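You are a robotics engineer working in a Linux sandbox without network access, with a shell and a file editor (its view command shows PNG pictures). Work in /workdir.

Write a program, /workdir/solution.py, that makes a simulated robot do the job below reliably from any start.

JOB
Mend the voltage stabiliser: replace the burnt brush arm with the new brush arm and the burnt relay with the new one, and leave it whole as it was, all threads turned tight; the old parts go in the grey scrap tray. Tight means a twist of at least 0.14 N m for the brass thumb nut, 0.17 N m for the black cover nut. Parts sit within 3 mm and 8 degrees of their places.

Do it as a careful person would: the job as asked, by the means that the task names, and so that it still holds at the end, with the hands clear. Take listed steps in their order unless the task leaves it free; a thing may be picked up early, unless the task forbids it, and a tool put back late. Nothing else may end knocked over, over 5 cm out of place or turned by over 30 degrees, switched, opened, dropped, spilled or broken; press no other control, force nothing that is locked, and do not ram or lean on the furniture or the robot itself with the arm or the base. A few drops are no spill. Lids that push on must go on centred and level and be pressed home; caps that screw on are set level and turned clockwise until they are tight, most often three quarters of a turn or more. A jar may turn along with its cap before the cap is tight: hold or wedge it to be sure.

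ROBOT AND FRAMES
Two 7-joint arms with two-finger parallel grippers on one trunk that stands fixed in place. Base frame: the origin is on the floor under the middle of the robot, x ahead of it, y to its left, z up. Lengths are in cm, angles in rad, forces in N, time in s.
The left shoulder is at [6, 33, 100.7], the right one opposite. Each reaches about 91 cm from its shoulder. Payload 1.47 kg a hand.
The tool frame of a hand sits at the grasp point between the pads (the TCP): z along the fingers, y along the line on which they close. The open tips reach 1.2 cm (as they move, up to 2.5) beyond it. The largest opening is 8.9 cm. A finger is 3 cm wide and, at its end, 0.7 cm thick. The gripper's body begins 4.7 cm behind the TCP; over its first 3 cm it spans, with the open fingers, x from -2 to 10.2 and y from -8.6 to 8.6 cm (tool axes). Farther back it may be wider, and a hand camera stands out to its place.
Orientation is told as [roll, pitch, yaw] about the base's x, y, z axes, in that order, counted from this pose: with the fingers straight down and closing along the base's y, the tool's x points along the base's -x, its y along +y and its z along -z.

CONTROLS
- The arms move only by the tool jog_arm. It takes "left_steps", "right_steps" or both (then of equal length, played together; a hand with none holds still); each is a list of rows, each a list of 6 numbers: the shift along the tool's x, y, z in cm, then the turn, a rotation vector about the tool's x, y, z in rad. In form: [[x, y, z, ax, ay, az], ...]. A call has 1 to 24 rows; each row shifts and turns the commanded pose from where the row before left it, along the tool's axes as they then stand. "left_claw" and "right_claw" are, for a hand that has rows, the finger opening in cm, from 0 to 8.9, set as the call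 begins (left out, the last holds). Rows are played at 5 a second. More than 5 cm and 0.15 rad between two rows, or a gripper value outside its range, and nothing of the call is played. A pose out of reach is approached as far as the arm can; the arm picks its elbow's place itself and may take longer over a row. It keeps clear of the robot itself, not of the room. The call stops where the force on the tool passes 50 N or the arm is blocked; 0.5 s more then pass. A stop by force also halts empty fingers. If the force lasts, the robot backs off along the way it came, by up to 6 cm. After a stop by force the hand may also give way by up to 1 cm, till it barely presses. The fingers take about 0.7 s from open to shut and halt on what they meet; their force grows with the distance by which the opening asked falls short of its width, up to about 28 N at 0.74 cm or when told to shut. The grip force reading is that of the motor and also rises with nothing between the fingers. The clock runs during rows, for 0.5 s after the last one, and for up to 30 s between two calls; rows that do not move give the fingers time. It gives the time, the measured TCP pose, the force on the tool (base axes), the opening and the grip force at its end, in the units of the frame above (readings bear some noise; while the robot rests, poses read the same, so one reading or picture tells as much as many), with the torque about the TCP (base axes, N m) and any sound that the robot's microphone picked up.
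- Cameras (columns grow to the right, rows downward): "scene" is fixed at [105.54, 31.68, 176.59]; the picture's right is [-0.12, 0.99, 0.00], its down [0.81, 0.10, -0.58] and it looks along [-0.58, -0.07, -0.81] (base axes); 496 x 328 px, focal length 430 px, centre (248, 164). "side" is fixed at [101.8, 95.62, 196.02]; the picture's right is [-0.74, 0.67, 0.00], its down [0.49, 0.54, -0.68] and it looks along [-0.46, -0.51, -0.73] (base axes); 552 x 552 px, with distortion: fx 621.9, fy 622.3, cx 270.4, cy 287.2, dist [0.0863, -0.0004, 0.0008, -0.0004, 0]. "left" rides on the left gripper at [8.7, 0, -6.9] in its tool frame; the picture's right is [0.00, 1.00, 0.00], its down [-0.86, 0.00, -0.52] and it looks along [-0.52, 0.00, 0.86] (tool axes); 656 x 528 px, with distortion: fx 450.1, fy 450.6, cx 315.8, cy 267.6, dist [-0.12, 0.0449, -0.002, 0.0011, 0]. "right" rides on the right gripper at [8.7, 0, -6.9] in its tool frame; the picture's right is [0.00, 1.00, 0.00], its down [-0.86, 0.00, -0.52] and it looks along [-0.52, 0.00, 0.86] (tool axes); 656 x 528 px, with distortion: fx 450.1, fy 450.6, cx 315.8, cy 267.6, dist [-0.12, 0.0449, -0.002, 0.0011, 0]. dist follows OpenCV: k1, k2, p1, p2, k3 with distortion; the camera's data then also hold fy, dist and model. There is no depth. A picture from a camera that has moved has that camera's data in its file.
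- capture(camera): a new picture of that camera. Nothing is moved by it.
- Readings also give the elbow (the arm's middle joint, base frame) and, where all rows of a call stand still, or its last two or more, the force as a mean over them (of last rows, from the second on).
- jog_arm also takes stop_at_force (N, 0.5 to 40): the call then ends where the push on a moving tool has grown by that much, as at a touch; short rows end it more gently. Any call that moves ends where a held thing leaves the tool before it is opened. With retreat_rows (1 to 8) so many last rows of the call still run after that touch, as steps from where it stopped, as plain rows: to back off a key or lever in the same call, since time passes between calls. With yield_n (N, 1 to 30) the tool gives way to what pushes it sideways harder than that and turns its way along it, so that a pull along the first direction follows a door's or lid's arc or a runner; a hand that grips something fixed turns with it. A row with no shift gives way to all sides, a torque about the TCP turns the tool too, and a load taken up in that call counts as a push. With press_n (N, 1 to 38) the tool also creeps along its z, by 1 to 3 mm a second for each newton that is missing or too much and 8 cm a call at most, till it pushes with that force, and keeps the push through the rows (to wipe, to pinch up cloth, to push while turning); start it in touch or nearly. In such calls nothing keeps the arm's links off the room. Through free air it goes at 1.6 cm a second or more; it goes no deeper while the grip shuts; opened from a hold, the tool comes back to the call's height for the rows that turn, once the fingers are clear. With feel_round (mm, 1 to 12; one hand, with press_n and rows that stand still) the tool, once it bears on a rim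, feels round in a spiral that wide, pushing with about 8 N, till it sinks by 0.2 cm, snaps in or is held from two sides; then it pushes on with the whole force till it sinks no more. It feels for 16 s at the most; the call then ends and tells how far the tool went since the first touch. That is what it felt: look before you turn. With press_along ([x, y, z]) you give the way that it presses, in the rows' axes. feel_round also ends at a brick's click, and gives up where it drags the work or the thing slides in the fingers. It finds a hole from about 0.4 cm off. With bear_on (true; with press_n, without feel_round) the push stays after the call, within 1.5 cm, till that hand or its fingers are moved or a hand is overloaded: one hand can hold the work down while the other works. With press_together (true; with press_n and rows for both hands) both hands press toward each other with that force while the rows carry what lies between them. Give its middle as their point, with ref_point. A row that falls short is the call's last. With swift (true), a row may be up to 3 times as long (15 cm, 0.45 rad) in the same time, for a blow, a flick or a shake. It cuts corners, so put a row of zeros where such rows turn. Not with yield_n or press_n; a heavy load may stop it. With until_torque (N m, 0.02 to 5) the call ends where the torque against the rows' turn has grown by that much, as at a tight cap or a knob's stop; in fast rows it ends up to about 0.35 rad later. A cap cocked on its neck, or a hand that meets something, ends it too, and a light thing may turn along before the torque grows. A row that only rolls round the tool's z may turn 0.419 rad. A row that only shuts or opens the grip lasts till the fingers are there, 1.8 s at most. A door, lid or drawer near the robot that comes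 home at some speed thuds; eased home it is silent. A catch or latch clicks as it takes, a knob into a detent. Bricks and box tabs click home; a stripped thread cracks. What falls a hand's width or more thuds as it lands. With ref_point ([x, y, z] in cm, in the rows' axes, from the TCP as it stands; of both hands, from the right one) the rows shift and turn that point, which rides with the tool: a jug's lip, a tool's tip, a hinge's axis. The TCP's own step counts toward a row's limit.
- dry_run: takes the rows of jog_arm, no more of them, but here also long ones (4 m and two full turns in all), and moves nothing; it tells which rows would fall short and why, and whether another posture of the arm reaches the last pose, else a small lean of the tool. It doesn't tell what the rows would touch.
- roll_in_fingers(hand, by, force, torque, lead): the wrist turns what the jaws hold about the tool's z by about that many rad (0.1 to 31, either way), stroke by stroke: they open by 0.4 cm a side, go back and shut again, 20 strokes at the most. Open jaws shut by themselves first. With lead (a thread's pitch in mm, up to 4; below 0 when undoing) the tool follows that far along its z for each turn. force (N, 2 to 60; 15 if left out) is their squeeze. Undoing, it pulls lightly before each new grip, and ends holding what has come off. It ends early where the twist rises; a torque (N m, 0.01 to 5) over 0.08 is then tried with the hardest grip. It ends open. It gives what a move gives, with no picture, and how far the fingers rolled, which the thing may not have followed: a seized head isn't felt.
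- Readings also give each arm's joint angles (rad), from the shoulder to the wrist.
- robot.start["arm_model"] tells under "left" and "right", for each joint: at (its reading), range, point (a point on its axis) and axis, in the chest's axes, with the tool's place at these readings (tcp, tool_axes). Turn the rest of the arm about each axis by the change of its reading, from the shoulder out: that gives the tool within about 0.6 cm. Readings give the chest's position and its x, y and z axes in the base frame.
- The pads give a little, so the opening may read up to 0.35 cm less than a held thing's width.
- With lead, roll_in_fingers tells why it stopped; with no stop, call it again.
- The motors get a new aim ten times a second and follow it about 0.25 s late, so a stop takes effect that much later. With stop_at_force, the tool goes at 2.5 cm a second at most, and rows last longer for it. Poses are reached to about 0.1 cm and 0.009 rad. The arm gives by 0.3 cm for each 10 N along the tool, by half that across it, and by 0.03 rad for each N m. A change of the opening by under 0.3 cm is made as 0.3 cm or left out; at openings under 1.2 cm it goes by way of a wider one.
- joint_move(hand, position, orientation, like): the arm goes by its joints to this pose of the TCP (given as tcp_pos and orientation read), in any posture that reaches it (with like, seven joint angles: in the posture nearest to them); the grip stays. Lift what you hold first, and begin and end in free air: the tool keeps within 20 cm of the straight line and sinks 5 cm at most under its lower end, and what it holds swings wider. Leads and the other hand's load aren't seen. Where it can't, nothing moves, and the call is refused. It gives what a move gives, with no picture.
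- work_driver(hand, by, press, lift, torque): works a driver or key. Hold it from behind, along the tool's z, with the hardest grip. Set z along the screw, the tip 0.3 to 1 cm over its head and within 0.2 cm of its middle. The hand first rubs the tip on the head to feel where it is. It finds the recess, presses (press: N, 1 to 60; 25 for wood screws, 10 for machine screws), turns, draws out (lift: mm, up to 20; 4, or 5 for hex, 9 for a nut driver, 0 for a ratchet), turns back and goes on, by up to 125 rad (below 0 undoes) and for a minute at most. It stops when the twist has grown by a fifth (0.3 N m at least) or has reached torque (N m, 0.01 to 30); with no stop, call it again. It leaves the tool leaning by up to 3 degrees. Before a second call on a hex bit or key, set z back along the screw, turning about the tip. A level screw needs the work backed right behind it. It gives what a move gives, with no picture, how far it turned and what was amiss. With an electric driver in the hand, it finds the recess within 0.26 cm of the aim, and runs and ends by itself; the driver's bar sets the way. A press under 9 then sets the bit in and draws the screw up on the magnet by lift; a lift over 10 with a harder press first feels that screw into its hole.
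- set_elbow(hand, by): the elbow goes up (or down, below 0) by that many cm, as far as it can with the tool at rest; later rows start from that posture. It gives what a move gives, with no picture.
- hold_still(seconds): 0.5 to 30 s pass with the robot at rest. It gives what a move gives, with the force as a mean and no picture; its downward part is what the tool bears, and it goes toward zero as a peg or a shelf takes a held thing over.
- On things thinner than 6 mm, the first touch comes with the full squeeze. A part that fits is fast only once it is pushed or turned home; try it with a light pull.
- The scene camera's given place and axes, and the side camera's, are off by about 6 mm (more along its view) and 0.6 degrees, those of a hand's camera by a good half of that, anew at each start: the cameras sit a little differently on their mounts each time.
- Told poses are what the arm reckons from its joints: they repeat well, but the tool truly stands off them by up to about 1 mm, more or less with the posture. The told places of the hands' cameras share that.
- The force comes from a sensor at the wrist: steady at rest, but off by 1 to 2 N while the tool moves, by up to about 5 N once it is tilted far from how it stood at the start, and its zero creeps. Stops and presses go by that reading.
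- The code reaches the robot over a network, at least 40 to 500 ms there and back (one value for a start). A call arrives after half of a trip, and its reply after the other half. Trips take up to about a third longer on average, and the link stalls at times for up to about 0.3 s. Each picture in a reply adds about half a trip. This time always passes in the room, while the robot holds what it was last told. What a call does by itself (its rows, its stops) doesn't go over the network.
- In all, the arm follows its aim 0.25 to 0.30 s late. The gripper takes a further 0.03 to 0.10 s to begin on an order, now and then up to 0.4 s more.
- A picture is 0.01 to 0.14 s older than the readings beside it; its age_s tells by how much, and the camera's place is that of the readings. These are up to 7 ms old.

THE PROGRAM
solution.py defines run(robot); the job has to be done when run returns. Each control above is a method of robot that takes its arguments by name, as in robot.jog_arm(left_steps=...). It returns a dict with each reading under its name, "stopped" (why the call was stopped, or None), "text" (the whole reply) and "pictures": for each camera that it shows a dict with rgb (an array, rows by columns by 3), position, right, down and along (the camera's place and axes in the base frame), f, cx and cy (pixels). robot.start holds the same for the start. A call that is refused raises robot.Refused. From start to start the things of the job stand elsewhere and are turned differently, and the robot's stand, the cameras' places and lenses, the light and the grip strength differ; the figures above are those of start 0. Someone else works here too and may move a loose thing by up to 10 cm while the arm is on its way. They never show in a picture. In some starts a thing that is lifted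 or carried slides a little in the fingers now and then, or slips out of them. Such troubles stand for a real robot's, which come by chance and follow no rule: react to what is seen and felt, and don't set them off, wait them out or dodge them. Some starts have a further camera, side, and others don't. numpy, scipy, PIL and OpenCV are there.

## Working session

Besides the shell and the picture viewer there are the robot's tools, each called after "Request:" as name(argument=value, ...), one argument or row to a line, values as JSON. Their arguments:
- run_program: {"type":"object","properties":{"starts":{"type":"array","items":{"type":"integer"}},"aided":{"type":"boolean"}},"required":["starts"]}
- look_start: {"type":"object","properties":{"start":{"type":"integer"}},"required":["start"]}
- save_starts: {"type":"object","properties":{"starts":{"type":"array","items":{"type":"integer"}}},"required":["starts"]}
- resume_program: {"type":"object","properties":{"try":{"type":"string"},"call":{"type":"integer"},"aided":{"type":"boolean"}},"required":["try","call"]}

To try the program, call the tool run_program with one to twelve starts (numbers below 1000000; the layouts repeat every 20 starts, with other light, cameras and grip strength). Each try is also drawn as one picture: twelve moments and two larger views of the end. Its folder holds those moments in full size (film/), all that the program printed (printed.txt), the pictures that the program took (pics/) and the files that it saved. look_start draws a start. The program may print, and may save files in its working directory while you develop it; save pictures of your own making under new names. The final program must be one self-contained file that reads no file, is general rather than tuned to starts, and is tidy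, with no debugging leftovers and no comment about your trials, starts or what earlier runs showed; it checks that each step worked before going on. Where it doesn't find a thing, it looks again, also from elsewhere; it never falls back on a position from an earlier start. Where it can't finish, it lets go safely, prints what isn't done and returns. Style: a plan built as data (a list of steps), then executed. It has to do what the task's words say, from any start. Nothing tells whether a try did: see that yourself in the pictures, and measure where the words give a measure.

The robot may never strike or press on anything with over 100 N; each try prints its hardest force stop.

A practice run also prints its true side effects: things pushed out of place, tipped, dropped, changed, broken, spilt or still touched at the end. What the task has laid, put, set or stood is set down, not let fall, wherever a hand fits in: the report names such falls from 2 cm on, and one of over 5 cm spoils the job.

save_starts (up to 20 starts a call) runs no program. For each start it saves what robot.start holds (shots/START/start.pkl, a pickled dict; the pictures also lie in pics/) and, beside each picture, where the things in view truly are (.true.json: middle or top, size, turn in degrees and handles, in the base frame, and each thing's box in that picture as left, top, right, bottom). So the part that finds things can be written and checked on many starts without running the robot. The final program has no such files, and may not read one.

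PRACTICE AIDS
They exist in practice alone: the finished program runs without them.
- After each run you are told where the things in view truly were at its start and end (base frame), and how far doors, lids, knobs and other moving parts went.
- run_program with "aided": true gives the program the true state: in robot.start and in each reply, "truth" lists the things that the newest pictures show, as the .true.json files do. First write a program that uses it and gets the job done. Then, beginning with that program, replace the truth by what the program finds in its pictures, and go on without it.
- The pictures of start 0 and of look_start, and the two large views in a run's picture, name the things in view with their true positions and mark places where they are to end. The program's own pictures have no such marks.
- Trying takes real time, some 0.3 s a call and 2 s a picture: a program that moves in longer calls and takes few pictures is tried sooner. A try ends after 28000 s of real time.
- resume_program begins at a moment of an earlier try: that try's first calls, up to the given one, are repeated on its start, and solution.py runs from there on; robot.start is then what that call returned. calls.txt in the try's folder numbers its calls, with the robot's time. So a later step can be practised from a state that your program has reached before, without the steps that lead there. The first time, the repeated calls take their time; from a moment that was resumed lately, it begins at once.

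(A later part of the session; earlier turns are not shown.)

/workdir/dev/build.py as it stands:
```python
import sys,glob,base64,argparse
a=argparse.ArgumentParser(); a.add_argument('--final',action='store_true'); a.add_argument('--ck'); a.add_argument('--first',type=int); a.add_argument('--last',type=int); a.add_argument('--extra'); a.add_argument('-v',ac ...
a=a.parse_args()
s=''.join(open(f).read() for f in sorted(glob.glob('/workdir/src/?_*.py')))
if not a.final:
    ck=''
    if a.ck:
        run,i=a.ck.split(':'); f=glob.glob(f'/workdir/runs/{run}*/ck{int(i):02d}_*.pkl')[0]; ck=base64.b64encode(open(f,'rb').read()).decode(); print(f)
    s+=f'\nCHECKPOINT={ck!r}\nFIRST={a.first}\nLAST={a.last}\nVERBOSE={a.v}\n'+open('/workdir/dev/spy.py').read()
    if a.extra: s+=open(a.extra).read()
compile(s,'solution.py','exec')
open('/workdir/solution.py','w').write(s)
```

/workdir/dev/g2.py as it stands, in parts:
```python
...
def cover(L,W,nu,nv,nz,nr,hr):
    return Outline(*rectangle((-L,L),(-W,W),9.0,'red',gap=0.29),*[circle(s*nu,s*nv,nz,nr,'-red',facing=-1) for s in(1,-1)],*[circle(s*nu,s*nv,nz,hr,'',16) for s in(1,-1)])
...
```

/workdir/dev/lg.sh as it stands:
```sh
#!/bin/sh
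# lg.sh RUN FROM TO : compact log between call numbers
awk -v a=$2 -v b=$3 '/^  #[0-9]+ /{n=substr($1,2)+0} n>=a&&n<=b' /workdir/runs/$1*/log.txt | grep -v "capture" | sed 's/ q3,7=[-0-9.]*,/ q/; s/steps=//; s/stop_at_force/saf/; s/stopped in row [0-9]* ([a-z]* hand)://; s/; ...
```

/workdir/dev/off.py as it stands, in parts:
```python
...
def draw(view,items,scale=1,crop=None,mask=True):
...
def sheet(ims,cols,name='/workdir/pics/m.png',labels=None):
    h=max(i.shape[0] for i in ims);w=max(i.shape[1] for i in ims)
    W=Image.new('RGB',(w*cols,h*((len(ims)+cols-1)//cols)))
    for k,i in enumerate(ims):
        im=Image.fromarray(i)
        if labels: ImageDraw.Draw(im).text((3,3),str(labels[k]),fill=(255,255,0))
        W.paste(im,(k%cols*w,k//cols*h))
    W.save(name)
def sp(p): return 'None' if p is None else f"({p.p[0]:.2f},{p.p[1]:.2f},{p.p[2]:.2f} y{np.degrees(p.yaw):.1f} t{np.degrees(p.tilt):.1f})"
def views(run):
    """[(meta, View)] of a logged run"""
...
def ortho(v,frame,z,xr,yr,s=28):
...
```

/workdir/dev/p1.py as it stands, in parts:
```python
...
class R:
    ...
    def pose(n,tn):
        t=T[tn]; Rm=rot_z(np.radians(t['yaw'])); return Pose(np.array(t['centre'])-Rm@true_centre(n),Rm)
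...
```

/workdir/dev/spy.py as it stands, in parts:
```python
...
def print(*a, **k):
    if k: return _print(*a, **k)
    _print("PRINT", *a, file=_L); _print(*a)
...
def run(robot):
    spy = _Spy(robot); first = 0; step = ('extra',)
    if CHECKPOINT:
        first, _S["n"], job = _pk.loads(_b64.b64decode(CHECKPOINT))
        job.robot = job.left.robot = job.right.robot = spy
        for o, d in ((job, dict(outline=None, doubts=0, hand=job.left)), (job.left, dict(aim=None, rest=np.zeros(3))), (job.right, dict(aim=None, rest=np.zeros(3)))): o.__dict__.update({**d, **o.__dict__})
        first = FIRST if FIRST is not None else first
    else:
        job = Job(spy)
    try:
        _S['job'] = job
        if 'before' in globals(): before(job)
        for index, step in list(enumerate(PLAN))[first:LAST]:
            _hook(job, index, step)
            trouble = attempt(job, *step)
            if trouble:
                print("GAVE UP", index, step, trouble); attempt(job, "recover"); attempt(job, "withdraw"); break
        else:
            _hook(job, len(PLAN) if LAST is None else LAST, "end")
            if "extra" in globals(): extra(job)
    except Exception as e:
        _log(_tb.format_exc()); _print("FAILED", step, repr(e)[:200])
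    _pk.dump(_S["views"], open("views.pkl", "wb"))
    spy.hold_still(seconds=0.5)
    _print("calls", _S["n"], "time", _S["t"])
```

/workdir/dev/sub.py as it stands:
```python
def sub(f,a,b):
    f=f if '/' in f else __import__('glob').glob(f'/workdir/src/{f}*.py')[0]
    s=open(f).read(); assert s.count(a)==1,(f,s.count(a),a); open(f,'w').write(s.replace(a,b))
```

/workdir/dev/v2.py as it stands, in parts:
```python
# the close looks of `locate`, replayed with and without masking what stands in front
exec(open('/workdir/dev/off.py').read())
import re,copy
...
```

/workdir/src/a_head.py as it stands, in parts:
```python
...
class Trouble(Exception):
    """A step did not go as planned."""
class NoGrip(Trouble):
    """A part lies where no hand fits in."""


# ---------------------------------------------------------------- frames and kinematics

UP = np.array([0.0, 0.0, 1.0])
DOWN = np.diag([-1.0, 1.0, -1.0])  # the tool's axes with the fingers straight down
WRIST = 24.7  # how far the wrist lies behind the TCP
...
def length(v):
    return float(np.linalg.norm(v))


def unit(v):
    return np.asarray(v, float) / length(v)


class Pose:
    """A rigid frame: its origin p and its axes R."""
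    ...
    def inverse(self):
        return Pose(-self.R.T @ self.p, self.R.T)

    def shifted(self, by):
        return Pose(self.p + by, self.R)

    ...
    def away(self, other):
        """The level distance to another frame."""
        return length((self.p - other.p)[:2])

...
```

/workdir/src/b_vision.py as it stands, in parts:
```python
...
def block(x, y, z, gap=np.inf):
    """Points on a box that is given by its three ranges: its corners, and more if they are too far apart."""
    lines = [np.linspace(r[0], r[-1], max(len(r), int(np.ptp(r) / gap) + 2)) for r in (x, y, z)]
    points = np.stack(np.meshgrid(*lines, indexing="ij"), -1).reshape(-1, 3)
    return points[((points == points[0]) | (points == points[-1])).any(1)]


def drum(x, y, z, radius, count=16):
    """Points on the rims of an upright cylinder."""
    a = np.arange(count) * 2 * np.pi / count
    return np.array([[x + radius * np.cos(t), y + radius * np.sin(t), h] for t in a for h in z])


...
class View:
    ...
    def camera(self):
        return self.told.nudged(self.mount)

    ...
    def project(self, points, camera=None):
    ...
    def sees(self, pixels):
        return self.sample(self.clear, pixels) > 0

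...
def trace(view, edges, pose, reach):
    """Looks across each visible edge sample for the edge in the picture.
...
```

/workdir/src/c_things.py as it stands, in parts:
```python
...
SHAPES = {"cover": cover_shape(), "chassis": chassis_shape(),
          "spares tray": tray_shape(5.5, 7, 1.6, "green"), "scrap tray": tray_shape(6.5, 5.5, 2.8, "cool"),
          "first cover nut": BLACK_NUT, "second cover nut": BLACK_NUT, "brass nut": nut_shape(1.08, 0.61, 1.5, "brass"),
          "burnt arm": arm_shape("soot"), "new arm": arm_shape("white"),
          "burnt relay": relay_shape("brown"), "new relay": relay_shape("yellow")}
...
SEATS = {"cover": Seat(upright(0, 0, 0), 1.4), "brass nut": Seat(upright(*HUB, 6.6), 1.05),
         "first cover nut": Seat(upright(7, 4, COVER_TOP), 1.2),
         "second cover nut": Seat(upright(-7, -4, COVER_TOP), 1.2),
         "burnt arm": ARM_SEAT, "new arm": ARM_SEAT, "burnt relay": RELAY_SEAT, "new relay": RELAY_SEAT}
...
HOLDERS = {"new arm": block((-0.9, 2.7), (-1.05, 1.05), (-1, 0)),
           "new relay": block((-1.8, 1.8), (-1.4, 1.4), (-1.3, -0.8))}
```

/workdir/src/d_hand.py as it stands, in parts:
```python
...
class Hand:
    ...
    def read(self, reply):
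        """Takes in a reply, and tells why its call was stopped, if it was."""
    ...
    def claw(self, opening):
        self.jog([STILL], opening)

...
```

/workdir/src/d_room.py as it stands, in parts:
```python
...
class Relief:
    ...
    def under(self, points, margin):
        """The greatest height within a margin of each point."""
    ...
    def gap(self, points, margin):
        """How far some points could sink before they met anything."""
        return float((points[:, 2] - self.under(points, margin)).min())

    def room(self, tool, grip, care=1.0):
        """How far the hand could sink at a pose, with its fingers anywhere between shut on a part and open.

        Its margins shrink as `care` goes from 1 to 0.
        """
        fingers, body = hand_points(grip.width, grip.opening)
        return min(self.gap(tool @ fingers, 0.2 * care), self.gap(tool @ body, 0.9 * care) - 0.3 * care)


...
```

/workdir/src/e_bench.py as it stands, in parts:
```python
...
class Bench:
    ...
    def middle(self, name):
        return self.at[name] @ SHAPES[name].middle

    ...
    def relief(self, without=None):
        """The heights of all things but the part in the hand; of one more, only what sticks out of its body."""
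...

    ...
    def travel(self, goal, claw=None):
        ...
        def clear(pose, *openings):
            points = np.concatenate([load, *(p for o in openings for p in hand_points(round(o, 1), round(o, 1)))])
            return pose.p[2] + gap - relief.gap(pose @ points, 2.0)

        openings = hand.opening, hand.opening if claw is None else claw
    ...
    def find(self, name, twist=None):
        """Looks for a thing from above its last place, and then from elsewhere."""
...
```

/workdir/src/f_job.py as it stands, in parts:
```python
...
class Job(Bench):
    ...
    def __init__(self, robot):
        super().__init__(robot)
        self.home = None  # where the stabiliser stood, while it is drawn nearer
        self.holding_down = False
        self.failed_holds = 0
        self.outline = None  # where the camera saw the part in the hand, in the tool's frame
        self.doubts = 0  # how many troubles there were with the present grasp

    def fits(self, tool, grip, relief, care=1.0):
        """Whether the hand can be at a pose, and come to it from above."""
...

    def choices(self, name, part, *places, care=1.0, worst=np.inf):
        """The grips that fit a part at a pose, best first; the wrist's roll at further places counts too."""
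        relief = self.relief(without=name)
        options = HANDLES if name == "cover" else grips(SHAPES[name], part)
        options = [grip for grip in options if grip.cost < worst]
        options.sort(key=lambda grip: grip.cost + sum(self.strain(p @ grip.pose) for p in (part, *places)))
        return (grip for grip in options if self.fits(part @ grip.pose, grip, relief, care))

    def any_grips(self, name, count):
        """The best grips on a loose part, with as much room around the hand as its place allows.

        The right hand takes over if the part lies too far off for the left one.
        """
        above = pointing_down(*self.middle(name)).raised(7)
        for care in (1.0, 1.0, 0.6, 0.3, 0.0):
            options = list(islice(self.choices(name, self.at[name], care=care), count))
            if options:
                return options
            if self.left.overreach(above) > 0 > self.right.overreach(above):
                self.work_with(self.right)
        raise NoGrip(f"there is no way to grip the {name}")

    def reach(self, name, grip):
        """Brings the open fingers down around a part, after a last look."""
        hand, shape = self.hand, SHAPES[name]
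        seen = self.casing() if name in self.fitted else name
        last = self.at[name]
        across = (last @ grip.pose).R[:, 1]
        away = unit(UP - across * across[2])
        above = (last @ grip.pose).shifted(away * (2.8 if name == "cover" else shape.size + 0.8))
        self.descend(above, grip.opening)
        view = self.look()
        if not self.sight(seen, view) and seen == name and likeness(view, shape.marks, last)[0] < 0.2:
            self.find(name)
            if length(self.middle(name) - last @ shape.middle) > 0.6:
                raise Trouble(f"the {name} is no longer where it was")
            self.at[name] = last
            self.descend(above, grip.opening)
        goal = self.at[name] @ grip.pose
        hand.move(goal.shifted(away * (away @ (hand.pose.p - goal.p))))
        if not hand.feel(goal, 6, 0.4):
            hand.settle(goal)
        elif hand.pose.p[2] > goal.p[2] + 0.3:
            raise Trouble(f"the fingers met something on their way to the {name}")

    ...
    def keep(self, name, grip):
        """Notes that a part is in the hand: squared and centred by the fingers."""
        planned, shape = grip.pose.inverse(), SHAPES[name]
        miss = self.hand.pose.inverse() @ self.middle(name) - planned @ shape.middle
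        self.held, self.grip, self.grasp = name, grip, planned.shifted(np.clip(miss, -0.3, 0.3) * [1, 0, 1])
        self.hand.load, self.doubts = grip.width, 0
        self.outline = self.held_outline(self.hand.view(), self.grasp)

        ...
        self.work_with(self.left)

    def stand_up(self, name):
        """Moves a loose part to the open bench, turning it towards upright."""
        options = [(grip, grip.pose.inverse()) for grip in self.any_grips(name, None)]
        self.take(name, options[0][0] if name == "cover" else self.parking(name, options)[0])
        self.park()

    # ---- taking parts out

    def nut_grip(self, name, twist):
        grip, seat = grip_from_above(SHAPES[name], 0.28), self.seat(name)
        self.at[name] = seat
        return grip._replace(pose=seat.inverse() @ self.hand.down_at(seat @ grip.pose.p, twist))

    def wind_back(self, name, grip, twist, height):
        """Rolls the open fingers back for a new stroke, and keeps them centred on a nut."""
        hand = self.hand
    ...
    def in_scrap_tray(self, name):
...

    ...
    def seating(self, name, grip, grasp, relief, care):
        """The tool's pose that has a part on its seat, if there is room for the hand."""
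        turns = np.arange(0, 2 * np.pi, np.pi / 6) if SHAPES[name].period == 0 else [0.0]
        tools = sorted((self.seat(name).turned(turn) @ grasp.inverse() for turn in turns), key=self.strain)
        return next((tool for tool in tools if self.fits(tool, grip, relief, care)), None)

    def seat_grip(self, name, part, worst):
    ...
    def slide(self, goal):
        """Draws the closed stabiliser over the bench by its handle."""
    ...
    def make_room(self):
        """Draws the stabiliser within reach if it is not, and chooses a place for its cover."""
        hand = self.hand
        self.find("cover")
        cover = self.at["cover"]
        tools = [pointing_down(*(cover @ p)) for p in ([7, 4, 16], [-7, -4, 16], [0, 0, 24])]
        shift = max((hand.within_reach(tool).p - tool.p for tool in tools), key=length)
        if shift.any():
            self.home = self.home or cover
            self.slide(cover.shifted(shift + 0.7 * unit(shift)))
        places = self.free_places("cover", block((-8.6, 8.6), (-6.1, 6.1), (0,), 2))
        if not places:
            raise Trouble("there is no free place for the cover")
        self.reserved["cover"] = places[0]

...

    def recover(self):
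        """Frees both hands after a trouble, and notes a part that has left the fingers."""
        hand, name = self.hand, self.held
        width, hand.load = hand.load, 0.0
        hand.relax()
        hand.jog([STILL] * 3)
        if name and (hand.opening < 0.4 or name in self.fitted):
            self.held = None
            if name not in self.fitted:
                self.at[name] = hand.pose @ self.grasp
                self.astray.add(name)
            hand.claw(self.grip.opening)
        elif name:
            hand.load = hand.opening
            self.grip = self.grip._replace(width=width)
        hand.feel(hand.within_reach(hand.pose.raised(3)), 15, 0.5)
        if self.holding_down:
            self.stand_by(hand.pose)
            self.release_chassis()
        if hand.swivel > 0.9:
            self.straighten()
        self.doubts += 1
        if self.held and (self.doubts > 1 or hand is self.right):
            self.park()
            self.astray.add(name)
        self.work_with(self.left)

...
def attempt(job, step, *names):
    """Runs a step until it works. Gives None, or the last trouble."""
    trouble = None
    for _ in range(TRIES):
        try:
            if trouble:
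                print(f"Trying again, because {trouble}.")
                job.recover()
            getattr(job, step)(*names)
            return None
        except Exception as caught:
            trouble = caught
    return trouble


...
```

```bash
cd /workdir && (cd dev && python p1.py > /tmp/p1_before.txt); cat > /tmp/e.py <<'E'
import sys; sys.path.insert(0,'/workdir/dev')
from sub import sub
sub('a_head','''    """A part lies where no hand fits in."""
''','''    """A part lies where no hand fits in."""

    def __init__(self, part):
        super().__init__(f"there is no way to grip the {part}")
        self.part = part
''')
sub('f_job','''raise NoGrip(f"there is no way to grip the {name}")''','raise NoGrip(name)')
sub('d_room','''    def room(self, tool, grip, care=1.0):''','''    def wrist_gap(self, tool):
        """How far the wrist could sink towards the tall things, to whichever side of the hand the arm puts it."""
        ring = tool @ WRIST_RING
        heights = self.under(ring, 5.0)
        return float(np.where(heights > self.bench + 5.5, ring[:, 2] - 6.5 - heights, np.inf).min())

    def room(self, tool, grip, care=1.0):''')
sub('d_room','''        return min(self.gap(tool @ fingers, 0.2 * care), self.gap(tool @ body, 0.9 * care) - 0.3 * care)
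''','''        return min(self.gap(tool @ fingers, 0.2 * care), self.gap(tool @ body, 0.9 * care) - 0.3 * care,
                   self.wrist_gap(tool))
''')
sub('d_room','''room for the hand

''','''room for the hand

WRIST_RING = drum(0, 0, (-WRIST,), 7.6)  # where the middle of the wrist may be, in the tool's frame

''')
sub('e_bench','''            return pose.p[2] + gap - relief.gap(pose @ points, 2.0)
''','''            return pose.p[2] + gap - min(relief.gap(pose @ points, 2.0), relief.wrist_gap(pose))
''')
sub('f_job','''    # ---- taking parts out
''','''    def clear_round(self, name):
        """Moves away the loose thing that looms highest over a part, if one is near enough to hem it in."""
        def looming(other):
            points = self.at[other] @ SHAPES[other].points - self.middle(name)
            return (points[:, 2] - np.hypot(*points.T[:2])).max()

        loose = [other for other in SEATS if other in self.at.keys() - {name, *self.fitted, *self.astray}]
        other = max((other for other in loose if not self.in_scrap_tray(other)), key=looming, default=None)
        if other and looming(other) > -SHAPES[name].size - 1:
            if other == "cover":
                self.choose_cover_place()
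            self.find(other)
            self.stand_up(other)

    # ---- taking parts out
''')
sub('f_job','''            self.slide(cover.shifted(shift + 0.7 * unit(shift)))
        places =''','''            self.slide(cover.shifted(shift + 0.7 * unit(shift)))
        self.choose_cover_place()

    def choose_cover_place(self):
        places =''')
sub('f_job','''    def recover(self):
        """Frees both hands after a trouble, and notes a part that has left the fingers."""''','''    def recover(self, needed=None):
        """Frees both hands after a trouble, but for a part that is still needed, and notes one that has slipped."""''')
sub('f_job','''if self.held and (self.doubts > 1 or hand is self.right):''','''if self.held and (name != needed or self.doubts > 1 or hand is self.right):''')
sub('f_job','''                job.recover()
''','''                job.recover(*names)
            if isinstance(trouble, NoGrip):
                job.clear_round(trouble.part)
''')
E
python /tmp/e.py; awk 'length>120' src/*.py; cd dev && python p1.py > /tmp/p1_after.txt; diff <(sed 's/ [0-9]*s$//' /tmp/p1_before.txt) <(sed 's/ [0-9]*s$//' /tmp/p1_after.txt); grep -c FAILED /tmp/p1_after.txt; grep -o "scrap burnt [a-z]*: tilt[0-9]*" /tmp/p1_after.txt | sort | uniq -c
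```

```text
1
      8 scrap burnt arm: tilt0
      4 scrap burnt arm: tilt12
      5 scrap burnt arm: tilt24
      2 scrap burnt arm: tilt36
      5 scrap burnt relay: tilt0
      5 scrap burnt relay: tilt12
      6 scrap burnt relay: tilt24
      3 scrap burnt relay: tilt36
```

```bash
cd /workdir && cat dev/x10.py dev/x11.py dev/x12.py; ls runs/043_start327 runs/043_start338 | grep ck
```

```text
_keep = Job.keep
def _kp(self, name, grip):
    _keep(self, name, grip)
    if _D.get("next") is not None: _arm_drop(_D.pop("next"))
Job.keep = _kp
def extra(job):
    global TRIES
    TRIES = 3
    for step, t in CASES:
        _D["next"] = t; _log("CASE", step, t); tr = attempt(job, step, "cover"); _print("CASE", step, t, tr or "OK", _S["n"]); _log("CASE END", tr or "OK")
        _D["wait"] = None; _pk.dump(_S["views"], open("views.pkl", "wb"))
        if tr: break
CASES = [("put_on", 6.3), ("take_off", 4.0), ("put_on", 6.9), ("take_off", 7.0), ("put_on", 7.6), ("take_off", 7.7), ("put_on", 9.0), ("take_off", 8.4)]

# drops at given (step: seconds after the grasp)
_keep = Job.keep
_hook0 = _hook
def _hook(job, index, step):
    _hook0(job, index, step); _D["step"] = index; _D["wait"] = None
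def _kp(self, name, grip):
    _keep(self, name, grip)
    if _D.get("step") in DROPS: _arm_drop(DROPS.pop(_D["step"]))
Job.keep = _kp

def _drop_at(job, name, place, rng):
    job.fetch(name); job.hand is job.left or (job.park(), job.fetch(name))
    job.travel(job.left.over(place, 8, rng.uniform(-2, 2)))
    _arm_drop(0.0)
    try: job.left.jog([STILL])
    except Trouble: pass
    job.recover()
def _case(job, name, then, place, rng):
    try: _drop_at(job, name, place, rng)
    except Trouble as t: _print("CASE", name, "setup failed", t); attempt(job, "recover"); return
    _log("CASE", name); tr = attempt(job, then, name); _print("CASE", name, then, tr or "OK", _S["n"]); _log("CASE END", name, tr or "OK")
    if tr: attempt(job, "recover"); job.held and attempt(job, "park")
    _pk.dump(_S["views"], open("views.pkl", "wb"))
def extra(job):
    global TRIES
    TRIES = 3; rng = np.random.default_rng(3)
    tray, spares = job.at["scrap tray"], job.at["spares tray"]
    _case(job, "burnt arm", "scrap", tray @ [1.5, 1, 0], rng)
    _case(job, "new arm", "put_on", spares.p + [-9, -11, 0], rng)
    _case(job, "burnt relay", "scrap", tray @ [-2, -1, 0], rng)
    _case(job, "new relay", "plug_in", spares.p + [1, -10, 0], rng)
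ck00_0.pkl
ck01_12.pkl
ck02_36.pkl
ck03_42.pkl
ck04_44.pkl
ck05_110.pkl
ck06_207.pkl
ck07_229.pkl
ck08_232.pkl
ck09_299.pkl
ck10_355.pkl
ck11_379.pkl
ck12_452.pkl
ck13_512.pkl
ck14_562.pkl
ck15_588.pkl
ck16_663.pkl
ck00_0.pkl
ck01_12.pkl
ck02_33.pkl
ck03_39.pkl
ck04_41.pkl
ck05_109.pkl
ck06_179.pkl
ck07_199.pkl
ck08_202.pkl
ck09_266.pkl
```

```bash
cd /workdir && grep -A8 FAILED /tmp/p1_after.txt | tail -5; cat > dev/x13.py <<'E'

# resume after a drop: the named part is astray near a place
def before(job):
    for h in (job.left, job.right):
        try: h.read(job.robot.hold_still(seconds=0.5))
        except Trouble: pass
    job.fitted.discard(NAME); job.astray.add(NAME); job.at[NAME] = Pose(PLACE); job.left.claw(3)
E
(cat dev/x13.py; echo 'NAME, PLACE = "burnt arm", [47, -2, 78]') > /tmp/y.py; python dev/build.py --ck 043_start338:9 --last 14 --extra /tmp/y.py
```

```text
IndexError: list index out of range
 0s
== 11 box (41.20,17.30,76.00 y-72.0 t0.0) cover->(48.00,42.00,76.00 y-43.4 t0.0) of 670 first->(56.00,22.00,76.00 y153.8 t0.0) tw0.0 secon->(40.00,-3.00,76.00 y111.8 t0.0) tw0.0 brass->(57.00,13.00,76.00 y138.3 t0.0) tw0.0 
  burnt arm [tilt0 tw0.9 c1.0 w1.6 o1.1 tip[0.7  0.   0.22]] 
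  scrap burnt arm: tilt0 tw0.0 low0.35 at[-2.   0.   1.4] 
/workdir/runs/043_start338/ck09_266.pkl
```

Request:
resume_program(
  try="043_start338",
  call=288,
  aided=true,
)

```text
start 338: the program ran to its end; ended at 1099 s after 328 calls; force stops 0; side effects: vs relay is still touched; picture: runs/044_start338/film.png
truly, at the start (base frame, cm): voltage stabiliser middle [49.9, 37.2, 81.1], turned -110.0 degrees; new brush arm middle [43.4, -2.3, 77.6], turned -76.0 degrees; red steel cover middle [49.9, 37.2, 82.4], turned -110.0 degrees; new relay middle [49.2, -0.8, 78.9], turned -76.0 degrees; black cover nut middle [51.2, 29.2, 85.8], turned -110.0 degrees; black cover nut middle [48.5, 45.1, 85.8], turned -110.0 degrees; scrap top [46.5, -17.3, 76.4], turned -92.0 degrees; green spares tray middle [46.3, -1.5, 76.8], turned -76.0 degrees; grey scrap tray middle [46.5, -17.3, 77.4], turned -92.0 degrees; large screwdriver middle [81.0, 38.5, 77.1], turned -15.0 degrees
truly, at the end (base frame, cm): voltage stabiliser middle [49.9, 37.2, 81.1], turned -110.0 degrees; new brush arm middle [50.6, 38.0, 81.8], turned -110.0 degrees; red steel cover middle [49.8, 16.0, 81.6], turned -167.0 degrees; new relay middle [47.5, 32.9, 80.6], turned -111.0 degrees; brass thumb nut middle [51.1, 39.5, 83.3], turned -67.0 degrees; black cover nut middle [42.9, 55.0, 76.8], turned -6.0 degrees; black cover nut middle [52.8, 54.9, 76.8], turned -26.0 degrees; burnt brush arm middle [47.9, -15.9, 77.0], turned 129.0 degrees; burnt relay middle [45.4, -19.4, 78.4], turned -141.0 degrees; scrap top [46.5, -17.3, 76.4], turned -92.0 degrees; soldering iron cord middle [72.1, 33.5, 76.7]; large screwdriver middle [81.0, 38.5, 77.1], turned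 -15.0 degrees; green spares tray middle [46.1, -1.3, 76.8], turned -76.0 degrees; wire nippers middle [80.8, 43.7, 76.7], turned 5.0 degrees; nipper handle middle [81.5, 39.0, 77.8], turned to 29.8 degrees (shut 0.0, open 30.0); small screwdriver middle [83.3, 34.2, 76.7], turned -18.0 degrees
truly, parts that move: iron temperature wheel turns from -125 (shut) to 125 (open) degrees: 25 at the start, 25 to 25 on the way, 25 at the end; nipper handle turns from 0 (shut) to 30 (open) degrees: 29.8 at the start, 29.8 to 29.8 on the way, 29.8 at the end; tweezer leaf turns from 0 (shut) to 3 (open) degrees: 3.2 at the start, 3.2 to 3.2 on the way, 3.2 at the end
T#282 there is no way to grip the burnt arm
Trying again, because there is no way to grip the burnt arm.
T#314 the fingers met something on their way to the burnt arm
Trying again, because the fingers met something on their way to the burnt arm.
T#325 the fingers met something on their way to the burnt arm
Trying again, because the fingers met something on their way to the burnt arm.
T#336 the fingers met something on their way to the burnt arm
Trying again, because the fingers met something on their way to the burnt arm.
T#347 the fingers met something on their way to the burnt arm
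Trying again, because the fingers met something on their way to the burnt arm.
calls 594 time 1099.3
```

```bash
cd /workdir; sh dev/lg.sh 044_start338 300 364 200 | grep -v "look_at>travel\|match chassis\|match cover\|cpu" | cut -c1-170 | head -70; grep -B6 "IndexError" /tmp/p1_after.txt | head -12
```

```text
 #300 t610.6 descend>feel 14:[0.24,-0.04,6.73] saf=7 > p[57.97,48.9,82.53] F[0.0,-0.6,-0.1] Tz0.02 w2.08 q-0.737 
 #301 t611.8 set_down>tare 3:[0] > p[57.97,48.89,82.54] F[0.02,-0.57,-0.27] Tz0.02 w2.08 q-0.737 
 #302 t613.6 set_down>feel 6:[-0.1,-0.01,1.73] saf=4 > p[57.87,48.87,80.81] F[0.1,-0.5,0.0] Tz0.02 w2.08 q-0.731 
 #303 t615.6 set_down>feel 24:[-0.02,-0.07,2.8] saf=3.0 > p[57.93,48.91,80.35] F[0.3,-0.4,-0.2] Tz0.01 w2.08 q-0.721 STOP 
 #304 t616.6 let_go>claw 1:[0] claw=3.2 > p[57.93,48.91,80.35] F[0.13,-0.42,-0.24] Tz0.02 w3.19 q-0.721 
 #305 t618.7 travel>move 7:[-0.02,-0.04,-8.31] > p[57.91,48.97,88.62] F[-0.2,-0.6,-0.1] Tz0.01 w3.19 q-0.747 
 TRUE new relay 57.9 48.9 78.0 -29.0 0
 match burnt arm n5 (48.74,-4.80,76.46 y140.6 t8.6) -> (48.74,-4.80,76.46 y140.4 t8.6) mid[47.61, -3.87, 77.19] g0.83
 #308 t626.0 descend>travel 8:[1.26,-0.59,5.04,-0.15,-0.38,-0.75] claw=2.2 > p[47.87,-4.21,83.04] F[-0.5,-0.5,0.5] Tz-0.03 w2.21 q0.159 
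 match burnt arm n5 (48.74,-4.80,76.46 y140.4 t8.6) -> (48.71,-4.79,76.46 y140.6 t8.6) mid[47.58, -3.87, 77.19] g0.26
 match burnt arm n5 (48.74,-4.80,76.46 y140.4 t8.6) -> (48.75,-4.80,76.46 y140.5 t8.6) mid[47.62, -3.87, 77.19] g0.88
 #312 t629.6 descend>travel 5:[1.31,0.16,5.0,0.03,-0.42,0.13] claw=2.2 > p[47.84,-4.22,83.0] F[-0.8,-0.4,0.6] Tz-0.03 w2.21 q0.175 
 #313 t630.7 reach>move 2:[0.03,-0.04,-0.01] > p[47.97,-4.21,83.06] F[-0.8,-0.2,0.5] Tz-0.02 w2.21 q0.171 
 #314 t633.3 reach>feel 9:[1.29,0.05,3.03] saf=6 > p[47.9,-4.29,80.12] F[-0.6,-0.2,0.7] Tz-0.02 w2.21 q0.175 STOP 
TROUBLE the fingers met something on their way to the burnt arm @ run>attempt>scrap>fetch>take>reach
PRINT Trying again, because the fingers met something on their way to the burnt arm.
 #315 t634.5 recover 3:[0] > p[47.91,-4.3,80.16] F[-0.71,-0.22,0.6] Tz-0.02 w2.21 q0.175 
 #316 t636.6 recover>feel 7:[-1.22,0.01,-2.74] saf=15 > p[47.88,-4.26,83.14] F[-0.8,-0.3,0.4] Tz-0.04 w2.21 q0.171 
 TRUE new brush arm 43.3 -2.3 77.6 -76.0 0
 TRUE green spares tray 46.2 -1.4 76.8 -76.0 0
 match burnt arm n5 (48.74,-4.80,76.46 y140.4 t8.6) -> (48.72,-4.76,76.46 y140.7 t8.6) mid[47.59, -3.84, 77.19] g0.88
 #319 t640.1 descend>travel 5:[1.27,0.08,5.03,0.03,-0.42,0.13] claw=2.2 > p[47.85,-4.2,83.0] F[-0.7,-0.3,0.4] Tz-0.02 w2.21 q0.176 
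 match burnt arm n5 (48.72,-4.76,76.46 y140.7 t8.6) -> (48.69,-4.75,76.46 y140.5 t8.6) mid[47.57, -3.82, 77.19] g0.20
 match burnt arm n5 (48.72,-4.76,76.46 y140.7 t8.6) -> (48.73,-4.76,76.46 y140.7 t8.6) mid[47.6, -3.84, 77.19] g0.89
 #323 t643.7 descend>travel 5:[1.31,0.12,5.06,0.03,-0.42,0.13] claw=2.2 > p[47.85,-4.25,83.0] F[-0.3,-0.3,0.4] Tz-0.02 w2.23 q0.171 
 #324 t644.7 reach>move 2:[-0.04,-0.1,0.02,0,0.01,-0.0] > p[47.84,-4.12,83.02] F[-0.5,-0.5,0.7] Tz-0.03 w2.23 q0.175 
 #325 t647.4 reach>feel 9:[1.36,-0.01,2.95] saf=6 > p[47.99,-4.18,80.15] F[-0.5,-0.4,0.7] Tz-0.02 w2.23 q0.176 STOP 
TROUBLE the fingers met something on their way to the burnt arm @ run>attempt>scrap>fetch>take>reach
PRINT Trying again, because the fingers met something on their way to the burnt arm.
 #326 t648.6 recover 3:[0] > p[47.91,-4.11,80.18] F[-0.32,-0.48,0.85] Tz-0.02 w2.23 q0.176 
 #327 t650.6 recover>feel 7:[-1.22,-0.01,-2.74] saf=15 > p[47.94,-4.08,83.17] F[-0.8,-0.3,0.2] Tz-0.04 w2.23 q0.171 
 TRUE new brush arm 43.3 -2.2 77.6 -76.0 0
 TRUE burnt brush arm 47.5 -3.8 77.0 141.0 9
 TRUE green spares tray 46.1 -1.3 76.8 -76.0 0
 match burnt arm n5 (48.72,-4.76,76.46 y140.7 t8.6) -> (48.74,-4.74,76.46 y140.9 t8.6) mid[47.61, -3.82, 77.19] g0.86
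 #330 t654.2 descend>travel 5:[1.29,0,5.04,0.03,-0.42,0.13] claw=2.2 > p[47.93,-4.16,82.98] F[-0.4,-0.4,0.5] Tz-0.03 w2.21 q0.168 
 match burnt arm n5 (48.74,-4.74,76.46 y140.9 t8.6) -> (48.74,-4.72,76.46 y140.7 t8.6) mid[47.61, -3.79, 77.19] g0.18
 match burnt arm n5 (48.74,-4.74,76.46 y140.9 t8.6) -> (48.75,-4.73,76.46 y141.0 t8.6) mid[47.61, -3.82, 77.19] g0.86
 #334 t657.8 descend>travel 5:[1.35,0.13,5.08,0.03,-0.41,0.13] claw=2.2 > p[47.87,-4.25,82.99] F[-0.7,-0.3,0.4] Tz-0.02 w2.23 q0.173 
 #335 t658.9 reach>move 2:[-0.01,-0.12,0.01] > p[48.01,-4.13,82.96] F[-1.0,-0.4,0.6] Tz-0.04 w2.23 q0.169 
 #336 t661.5 reach>feel 9:[1.28,0.06,2.97] saf=6 > p[47.93,-4.21,80.11] F[-0.3,-0.5,1.0] Tz-0.03 w2.23 q0.175 STOP 
TROUBLE the fingers met something on their way to the burnt arm @ run>attempt>scrap>fetch>take>reach
PRINT Trying again, because the fingers met something on their way to the burnt arm.
 #337 t662.8 recover 3:[0] > p[47.93,-4.23,80.13] F[-0.51,-0.51,0.87] Tz-0.05 w2.23 q0.175 
 #338 t664.8 recover>feel 7:[-1.23,0.01,-2.74] saf=15 > p[47.83,-4.16,83.15] F[-0.8,-0.4,0.8] Tz-0.04 w2.23 q0.171 
 TRUE new brush arm 43.2 -2.1 77.6 -76.0 0
 TRUE burnt brush arm 47.4 -3.7 77.0 141.0 9
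 match burnt arm n5 (48.74,-4.74,76.46 y140.9 t8.6) -> (48.72,-4.67,76.46 y141.1 t8.6) mid[47.59, -3.76, 77.19] g0.86
 #341 t667.9 descend>travel 3:[0.33,0.01,5.22,0.01,-0.15,0.13] claw=2.2 > p[47.65,-3.9,82.95] F[-0.1,-0.3,0.5] Tz0.01 w2.16 q0.197 
 match burnt arm n5 (48.72,-4.67,76.46 y141.1 t8.6) -> (48.73,-4.69,76.46 y140.9 t8.6) mid[47.6, -3.77, 77.19] g0.20
 match burnt arm n5 (48.72,-4.67,76.46 y141.1 t8.6) -> (48.75,-4.68,76.46 y141.1 t8.6) mid[47.61, -3.77, 77.19] g0.62
 match burnt arm n9 (46.50,-3.56,76.46 y-178.9 t8.6) -> (43.01,5.20,76.46 y6.7 t8.6) mid[44.45, 5.36, 77.19] g0.20
 match burnt arm n5 (43.01,5.20,76.46 y6.7 t8.6) -> (43.01,5.20,76.46 y6.7 t8.6) mid[44.45, 5.36, 77.19] g0.20
 #345 t672.5 descend>travel 3:[0.36,0.04,5.22,0.01,-0.13,0.15] claw=2.2 > p[47.7,-3.89,82.94] F[-0.2,-0.2,0.5] Tz0.0 w2.16 q0.192 
 #346 t673.5 reach>move 2:[-0.02,0.05,0] > p[47.67,-3.94,82.98] F[-0.2,-0.2,0.2] Tz0.01 w2.16 q0.19 
 #347 t676.1 reach>feel 9:[0.44,0,3.26,0,0.01,-0.0] saf=6 > p[47.67,-3.96,80.13] F[-0.4,-1.0,0.9] Tz-0.02 w2.16 q0.202 STOP 
TROUBLE the fingers met something on their way to the burnt arm @ run>attempt>scrap>fetch>take>reach
PRINT Trying again, because the fingers met something on their way to the burnt arm.
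 #348 t677.3 recover 3:[0] > p[47.67,-3.95,80.13] F[-0.39,-0.95,0.75] Tz-0.01 w2.16 q0.202 
 #349 t679.3 recover>feel 7:[-0.42,0.01,-2.97] saf=15 > p[47.64,-3.97,83.12] F[-0.4,-0.3,-0.1] Tz0.0 w2.16 q0.192 
 match burnt arm n5 (48.72,-4.67,76.46 y141.1 t8.6) -> (48.74,-4.70,76.46 y141.2 t8.6) mid[47.61, -3.79, 77.19] g0.86
 #352 t682.5 descend>travel 5:[1.33,0.09,5.02,0.03,-0.42,0.14] claw=2.2 > p[47.93,-4.11,82.94] F[-0.9,-0.7,0.4] Tz-0.06 w2.16 q0.175 
 match burnt arm n5 (48.74,-4.70,76.46 y141.2 t8.6) -> (48.71,-4.67,76.46 y141.0 t8.6) mid[47.58, -3.75, 77.19] g0.19
 match burnt arm n5 (48.74,-4.70,76.46 y141.2 t8.6) -> (48.74,-4.70,76.46 y141.3 t8.6) mid[47.6, -3.79, 77.19] g0.86
 #356 t686.1 descend>travel 5:[1.38,0.07,5.03,0.03,-0.42,0.13] claw=2.2 > p[47.94,-4.12,82.98] F[-0.4,-0.1,0.6] Tz-0.01 w2.23 q0.166 
 #357 t687.1 reach>move 2:[0,0.01,0,0,0.01,-0.0] > p[47.92,-4.12,82.99] F[-0.4,-0.1,0.6] Tz-0.02 w2.23 q0.169 
 #358 t690.0 reach>feel 9:[1.33,0,2.94] saf=6 > p[47.95,-4.28,80.05] F[-0.7,-0.2,1.4] Tz-0.02 w2.23 q0.173 STOP 
 #359 t691.0 shut_on>claw 1:[0] claw=0.0 > p[47.97,-4.16,80.04] F[-0.46,-0.08,0.89] Tz-0.01 w1.6 q0.173 
 match burnt arm n4 (48.80,-4.72,76.51 y141.1 t8.4) -> (48.78,-4.70,76.49 y141.1 t8.2) mid[47.64, -3.79, 77.2] g0.10
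 #361 t692.6 lift_out>feel 4:[-0.48,0,-1.1] saf=9 > p[48.0,-4.16,81.32] F[-0.4,-0.4,0.6] Tz-0.03 w1.6 q0.171 
  second cover nut [tilt0 tw-0.2 c0.4 w2.34 o1.1 tip[0.  0.  0.2]] seat tw-0.2 1s
== 10 box (56.30,23.20,76.00 y-112.0 t0.0) 
FAILED Traceback (most recent call last):
  File "/workdir/dev/p1.py", line 33, in <module>
    P=job.free_places("cover", block((-8.6, 8.6), (-6.1, 6.1), (0,), 2)); job.reserved['cover']=P[0]; out.append(f"cover->{sp(P[0])} of {len(P)}")
                                                                                                ~^^^
IndexError: list index out of range
```

```bash
cd /workdir && cat > /tmp/a.py <<'E'
exec(open('/workdir/dev/off.py').read())
A=[v for v in views('044_start338') if 305<=v.m['n']<=360]
print([v.m['n'] for v in A])
A=A[:3]+A[-3:]
sheet([draw(v,[(SHAPES['burnt arm'].edges,v.m['at']['burnt arm'])],0.75,mask=False) for v in A],3,labels=[v.m['n'] for v in A])
E
python /tmp/a.py
```

```text
[307, 309, 311, 318, 320, 322, 329, 331, 333, 340, 342, 344, 351, 353, 355, 360]
```

View /workdir/pics/m.png

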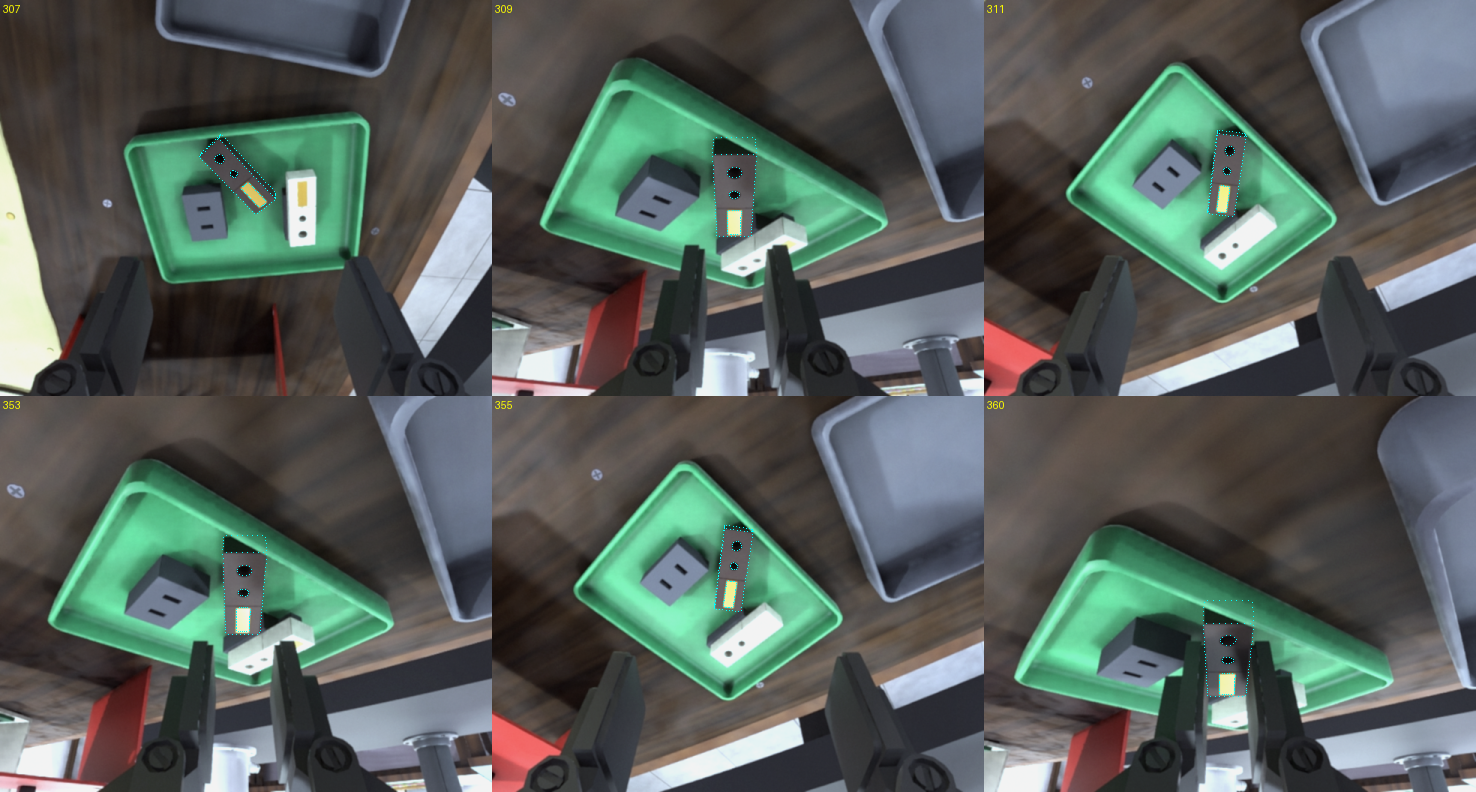

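```bash
cd /workdir && cat > /tmp/a.py <<'E'
exec(open('/workdir/dev/off.py').read())
V=views('044_start338'); relay=V[0].m['at']['new relay']; arm=V[0].m['at']['new arm']
A=[v for v in V if v.m['n'] in (307,309,311)]
print(sp(relay),sp(arm),V[0].m['level'])
ims=[ortho(v,relay,z,(-3,3),(-3,3),50) for z in (0.0,-0.8) for v in A]
B=[v for v in V if 'new arm' in v.m['fitted'] and not v.m['held'] and v.sees(v.project(arm.p[None]))[0] and length(v.camera.p-arm.p)<38 and (arm.p-v.camera.p)@v.camera.R[:,2]>5][:3]
ims+=[ortho(v,arm,0,(-2,4),(-3,3),50) for v in B]
sheet(ims,3,labels=['z0']*3+['z-0.8']*3+[f'arm {v.m["n"]}' for v in B])
E
python /tmp/a.py
```

```text
(49.33,-0.78,77.64 y-77.4 t0.0) (43.18,-0.83,77.34 y-76.4 t0.0) 75.93537276424135
```

View /workdir/pics/m.png

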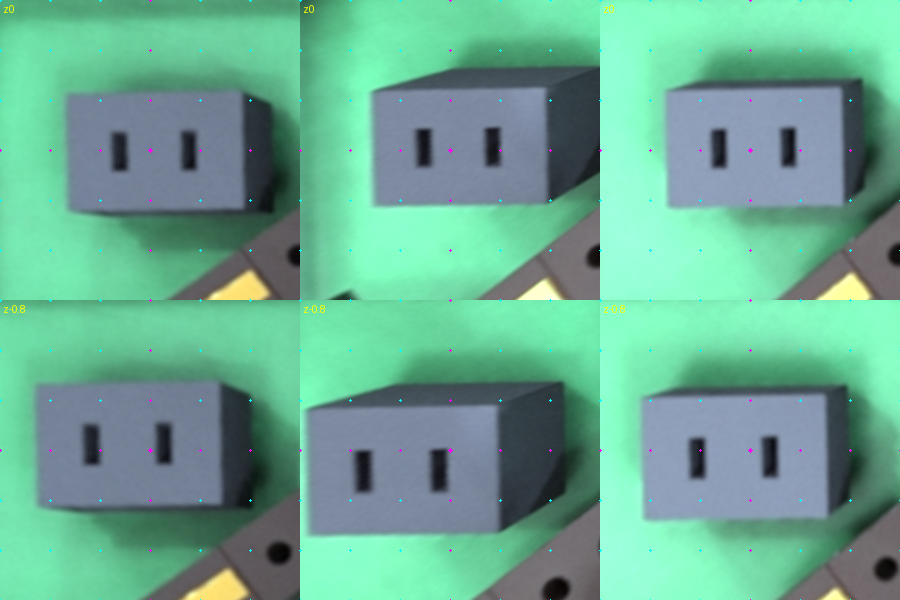

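```bash
cd /workdir && cat > /tmp/e.py <<'E'
import sys; sys.path.insert(0,'/workdir/dev')
from sub import sub
sub('c_things','block((-1.8, 1.8), (-1.4, 1.4), (-1.3, -0.8))','block((-1.8, 1.8), (-1.25, 1.25), (-1.3, 0))')
sub('f_job','''        self.doubts = 0  # how many troubles there were with the present grasp
''','''        self.doubts = 0  # how many troubles there were with the present grasp
        self.bumps = []  # the tool's poses that the fingers could not get to, since the last grasp
''')
sub('f_job','''    def choices(self, name, part, *places, care=1.0, worst=np.inf):''','''    def shyness(self, part, grip):
        """A cost for how like a grip is to those on the way to which the fingers met something."""
        near = (bump for bump in self.bumps if bump.away(part) < 5)
        return sum(4 * max(np.trace(bump.R.T @ part.R @ grip.pose.R) - 2.5, 0) for bump in near)

    def choices(self, name, part, *places, care=1.0, worst=np.inf):''')
sub('f_job','''        options = [grip for grip in options if grip.cost < worst]
''','''        options = [grip._replace(cost=grip.cost + self.shyness(part, grip)) for grip in options if grip.cost < worst]
''')
sub('f_job','''            raise Trouble(f"the fingers met something on their way to the {name}")''','''            self.bumps.append(goal)
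            raise Trouble(f"the fingers met something on their way to the {name}")''')
sub('f_job','''        self.hand.load, self.doubts = grip.width, 0
''','''        self.hand.load, self.doubts, self.bumps = grip.width, 0, []
''')
sub('/workdir/dev/spy.py','dict(outline=None, doubts=0, hand=job.left)','dict(outline=None, doubts=0, hand=job.left, bumps=[])')
E
python /tmp/e.py; awk 'length>120' src/*.py; cd dev && python p1.py > /tmp/p1_after.txt; diff <(sed 's/ [0-9]*s$//' /tmp/p1_before.txt) <(sed 's/ [0-9]*s$//' /tmp/p1_after.txt) | head -20; cd ..; (cat dev/x13.py; cat <<'E'
NAME, PLACE = "burnt arm", [47, -2, 78]
_b = before
def before(job):
    _b(job); job.solids["spares tray"][-1] = job.at["spares tray"].inverse() @ job.at["new relay"] @ HOLDERS["new relay"]
E
) > /tmp/y.py; python dev/build.py --ck 043_start338:9 --last 11 --extra /tmp/y.py
```

```text
/workdir/runs/043_start338/ck09_266.pkl
```

Request:
resume_program(
  try="043_start338",
  call=288,
  aided=true,
)

```text
start 338: the program ran to its end; ended at 1358 s after 454 calls; force stops 0; side effects: vs arm is still touched; picture: runs/045_start338/film.png
truly, at the start (base frame, cm): voltage stabiliser middle [49.9, 37.2, 81.1], turned -110.0 degrees; new brush arm middle [43.4, -2.3, 77.6], turned -76.0 degrees; red steel cover middle [49.9, 37.2, 82.4], turned -110.0 degrees; new relay middle [49.2, -0.8, 78.9], turned -76.0 degrees; black cover nut middle [51.2, 29.2, 85.8], turned -110.0 degrees; black cover nut middle [48.5, 45.1, 85.8], turned -110.0 degrees; scrap top [46.5, -17.3, 76.4], turned -92.0 degrees; green spares tray middle [46.3, -1.5, 76.8], turned -76.0 degrees; grey scrap tray middle [46.5, -17.3, 77.4], turned -92.0 degrees; large screwdriver middle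 [81.0, 38.5, 77.1], turned -15.0 degrees
truly, at the end (base frame, cm): voltage stabiliser middle [49.9, 37.2, 81.1], turned -110.0 degrees; new brush arm middle [44.0, 57.4, 101.4], turned 179.0 degrees; red steel cover middle [49.8, 16.0, 81.6], turned -167.0 degrees; new relay middle [57.8, 49.0, 78.0], turned -29.0 degrees; brass thumb nut middle [40.8, 65.0, 76.7], turned -17.0 degrees; black cover nut middle [42.9, 55.0, 76.8], turned -6.0 degrees; black cover nut middle [52.8, 54.9, 76.8], turned -26.0 degrees; burnt brush arm middle [47.8, -19.7, 77.0], turned 130.0 degrees; burnt relay middle [47.4, 32.9, 80.6], turned -110.0 degrees; scrap top [46.6, -17.4, 76.4], turned -92.0 degrees; large screwdriver middle [81.0, 38.5, 77.1], turned -15.0 degrees; black meter lead middle [77.3, 58.1, 76.3]; soldering iron middle [78.4, 64.5, 77.2], turned 0.0 degrees
truly, parts that move: tweezer leaf turns from 0 (shut) to 3 (open) degrees: 3.2 at the start, 3.2 to 3.2 on the way, 3.2 at the end; nipper handle turns from 0 (shut) to 30 (open) degrees: 29.8 at the start, 29.8 to 29.8 on the way, 29.8 at the end; iron temperature wheel turns from -125 (shut) to 125 (open) degrees: 25 at the start, 25 to 25 on the way, 25 at the end
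T#282 there is no way to grip the burnt arm
Trying again, because there is no way to grip the burnt arm.
T#308 there is no way to grip the burnt arm
Trying again, because there is no way to grip the burnt arm.
T#631 the new arm cannot be held the right way
Trying again, because the new arm cannot be held the right way.
T#658 the left hand did not get through
Trying again, because the left hand did not get through.
Trying again, because it found no way there; nothing moved.
Trying again, because it found no way there; nothing moved.
Trying again, because it found no way there; nothing moved.
GAVE UP 10 ('put_on', 'new arm') it found no way there; nothing moved
Trying again, because it found no way there; nothing moved.
Trying again, because it found no way there; nothing moved.
Trying again, because it found no way there; nothing moved.
Trying again, because it found no way there; nothing moved.
Trying again, because it found no way there; nothing moved.
T#689 the left hand did not get through
Trying again, because the left hand did not get through.
Trying again, because it found no way there; nothing moved.
Trying again, because it found no way there; nothing moved.
Trying again, because it found no way there; nothing moved.
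Trying again, because it found no way there; nothing moved.
calls 705 time 1357.6
```

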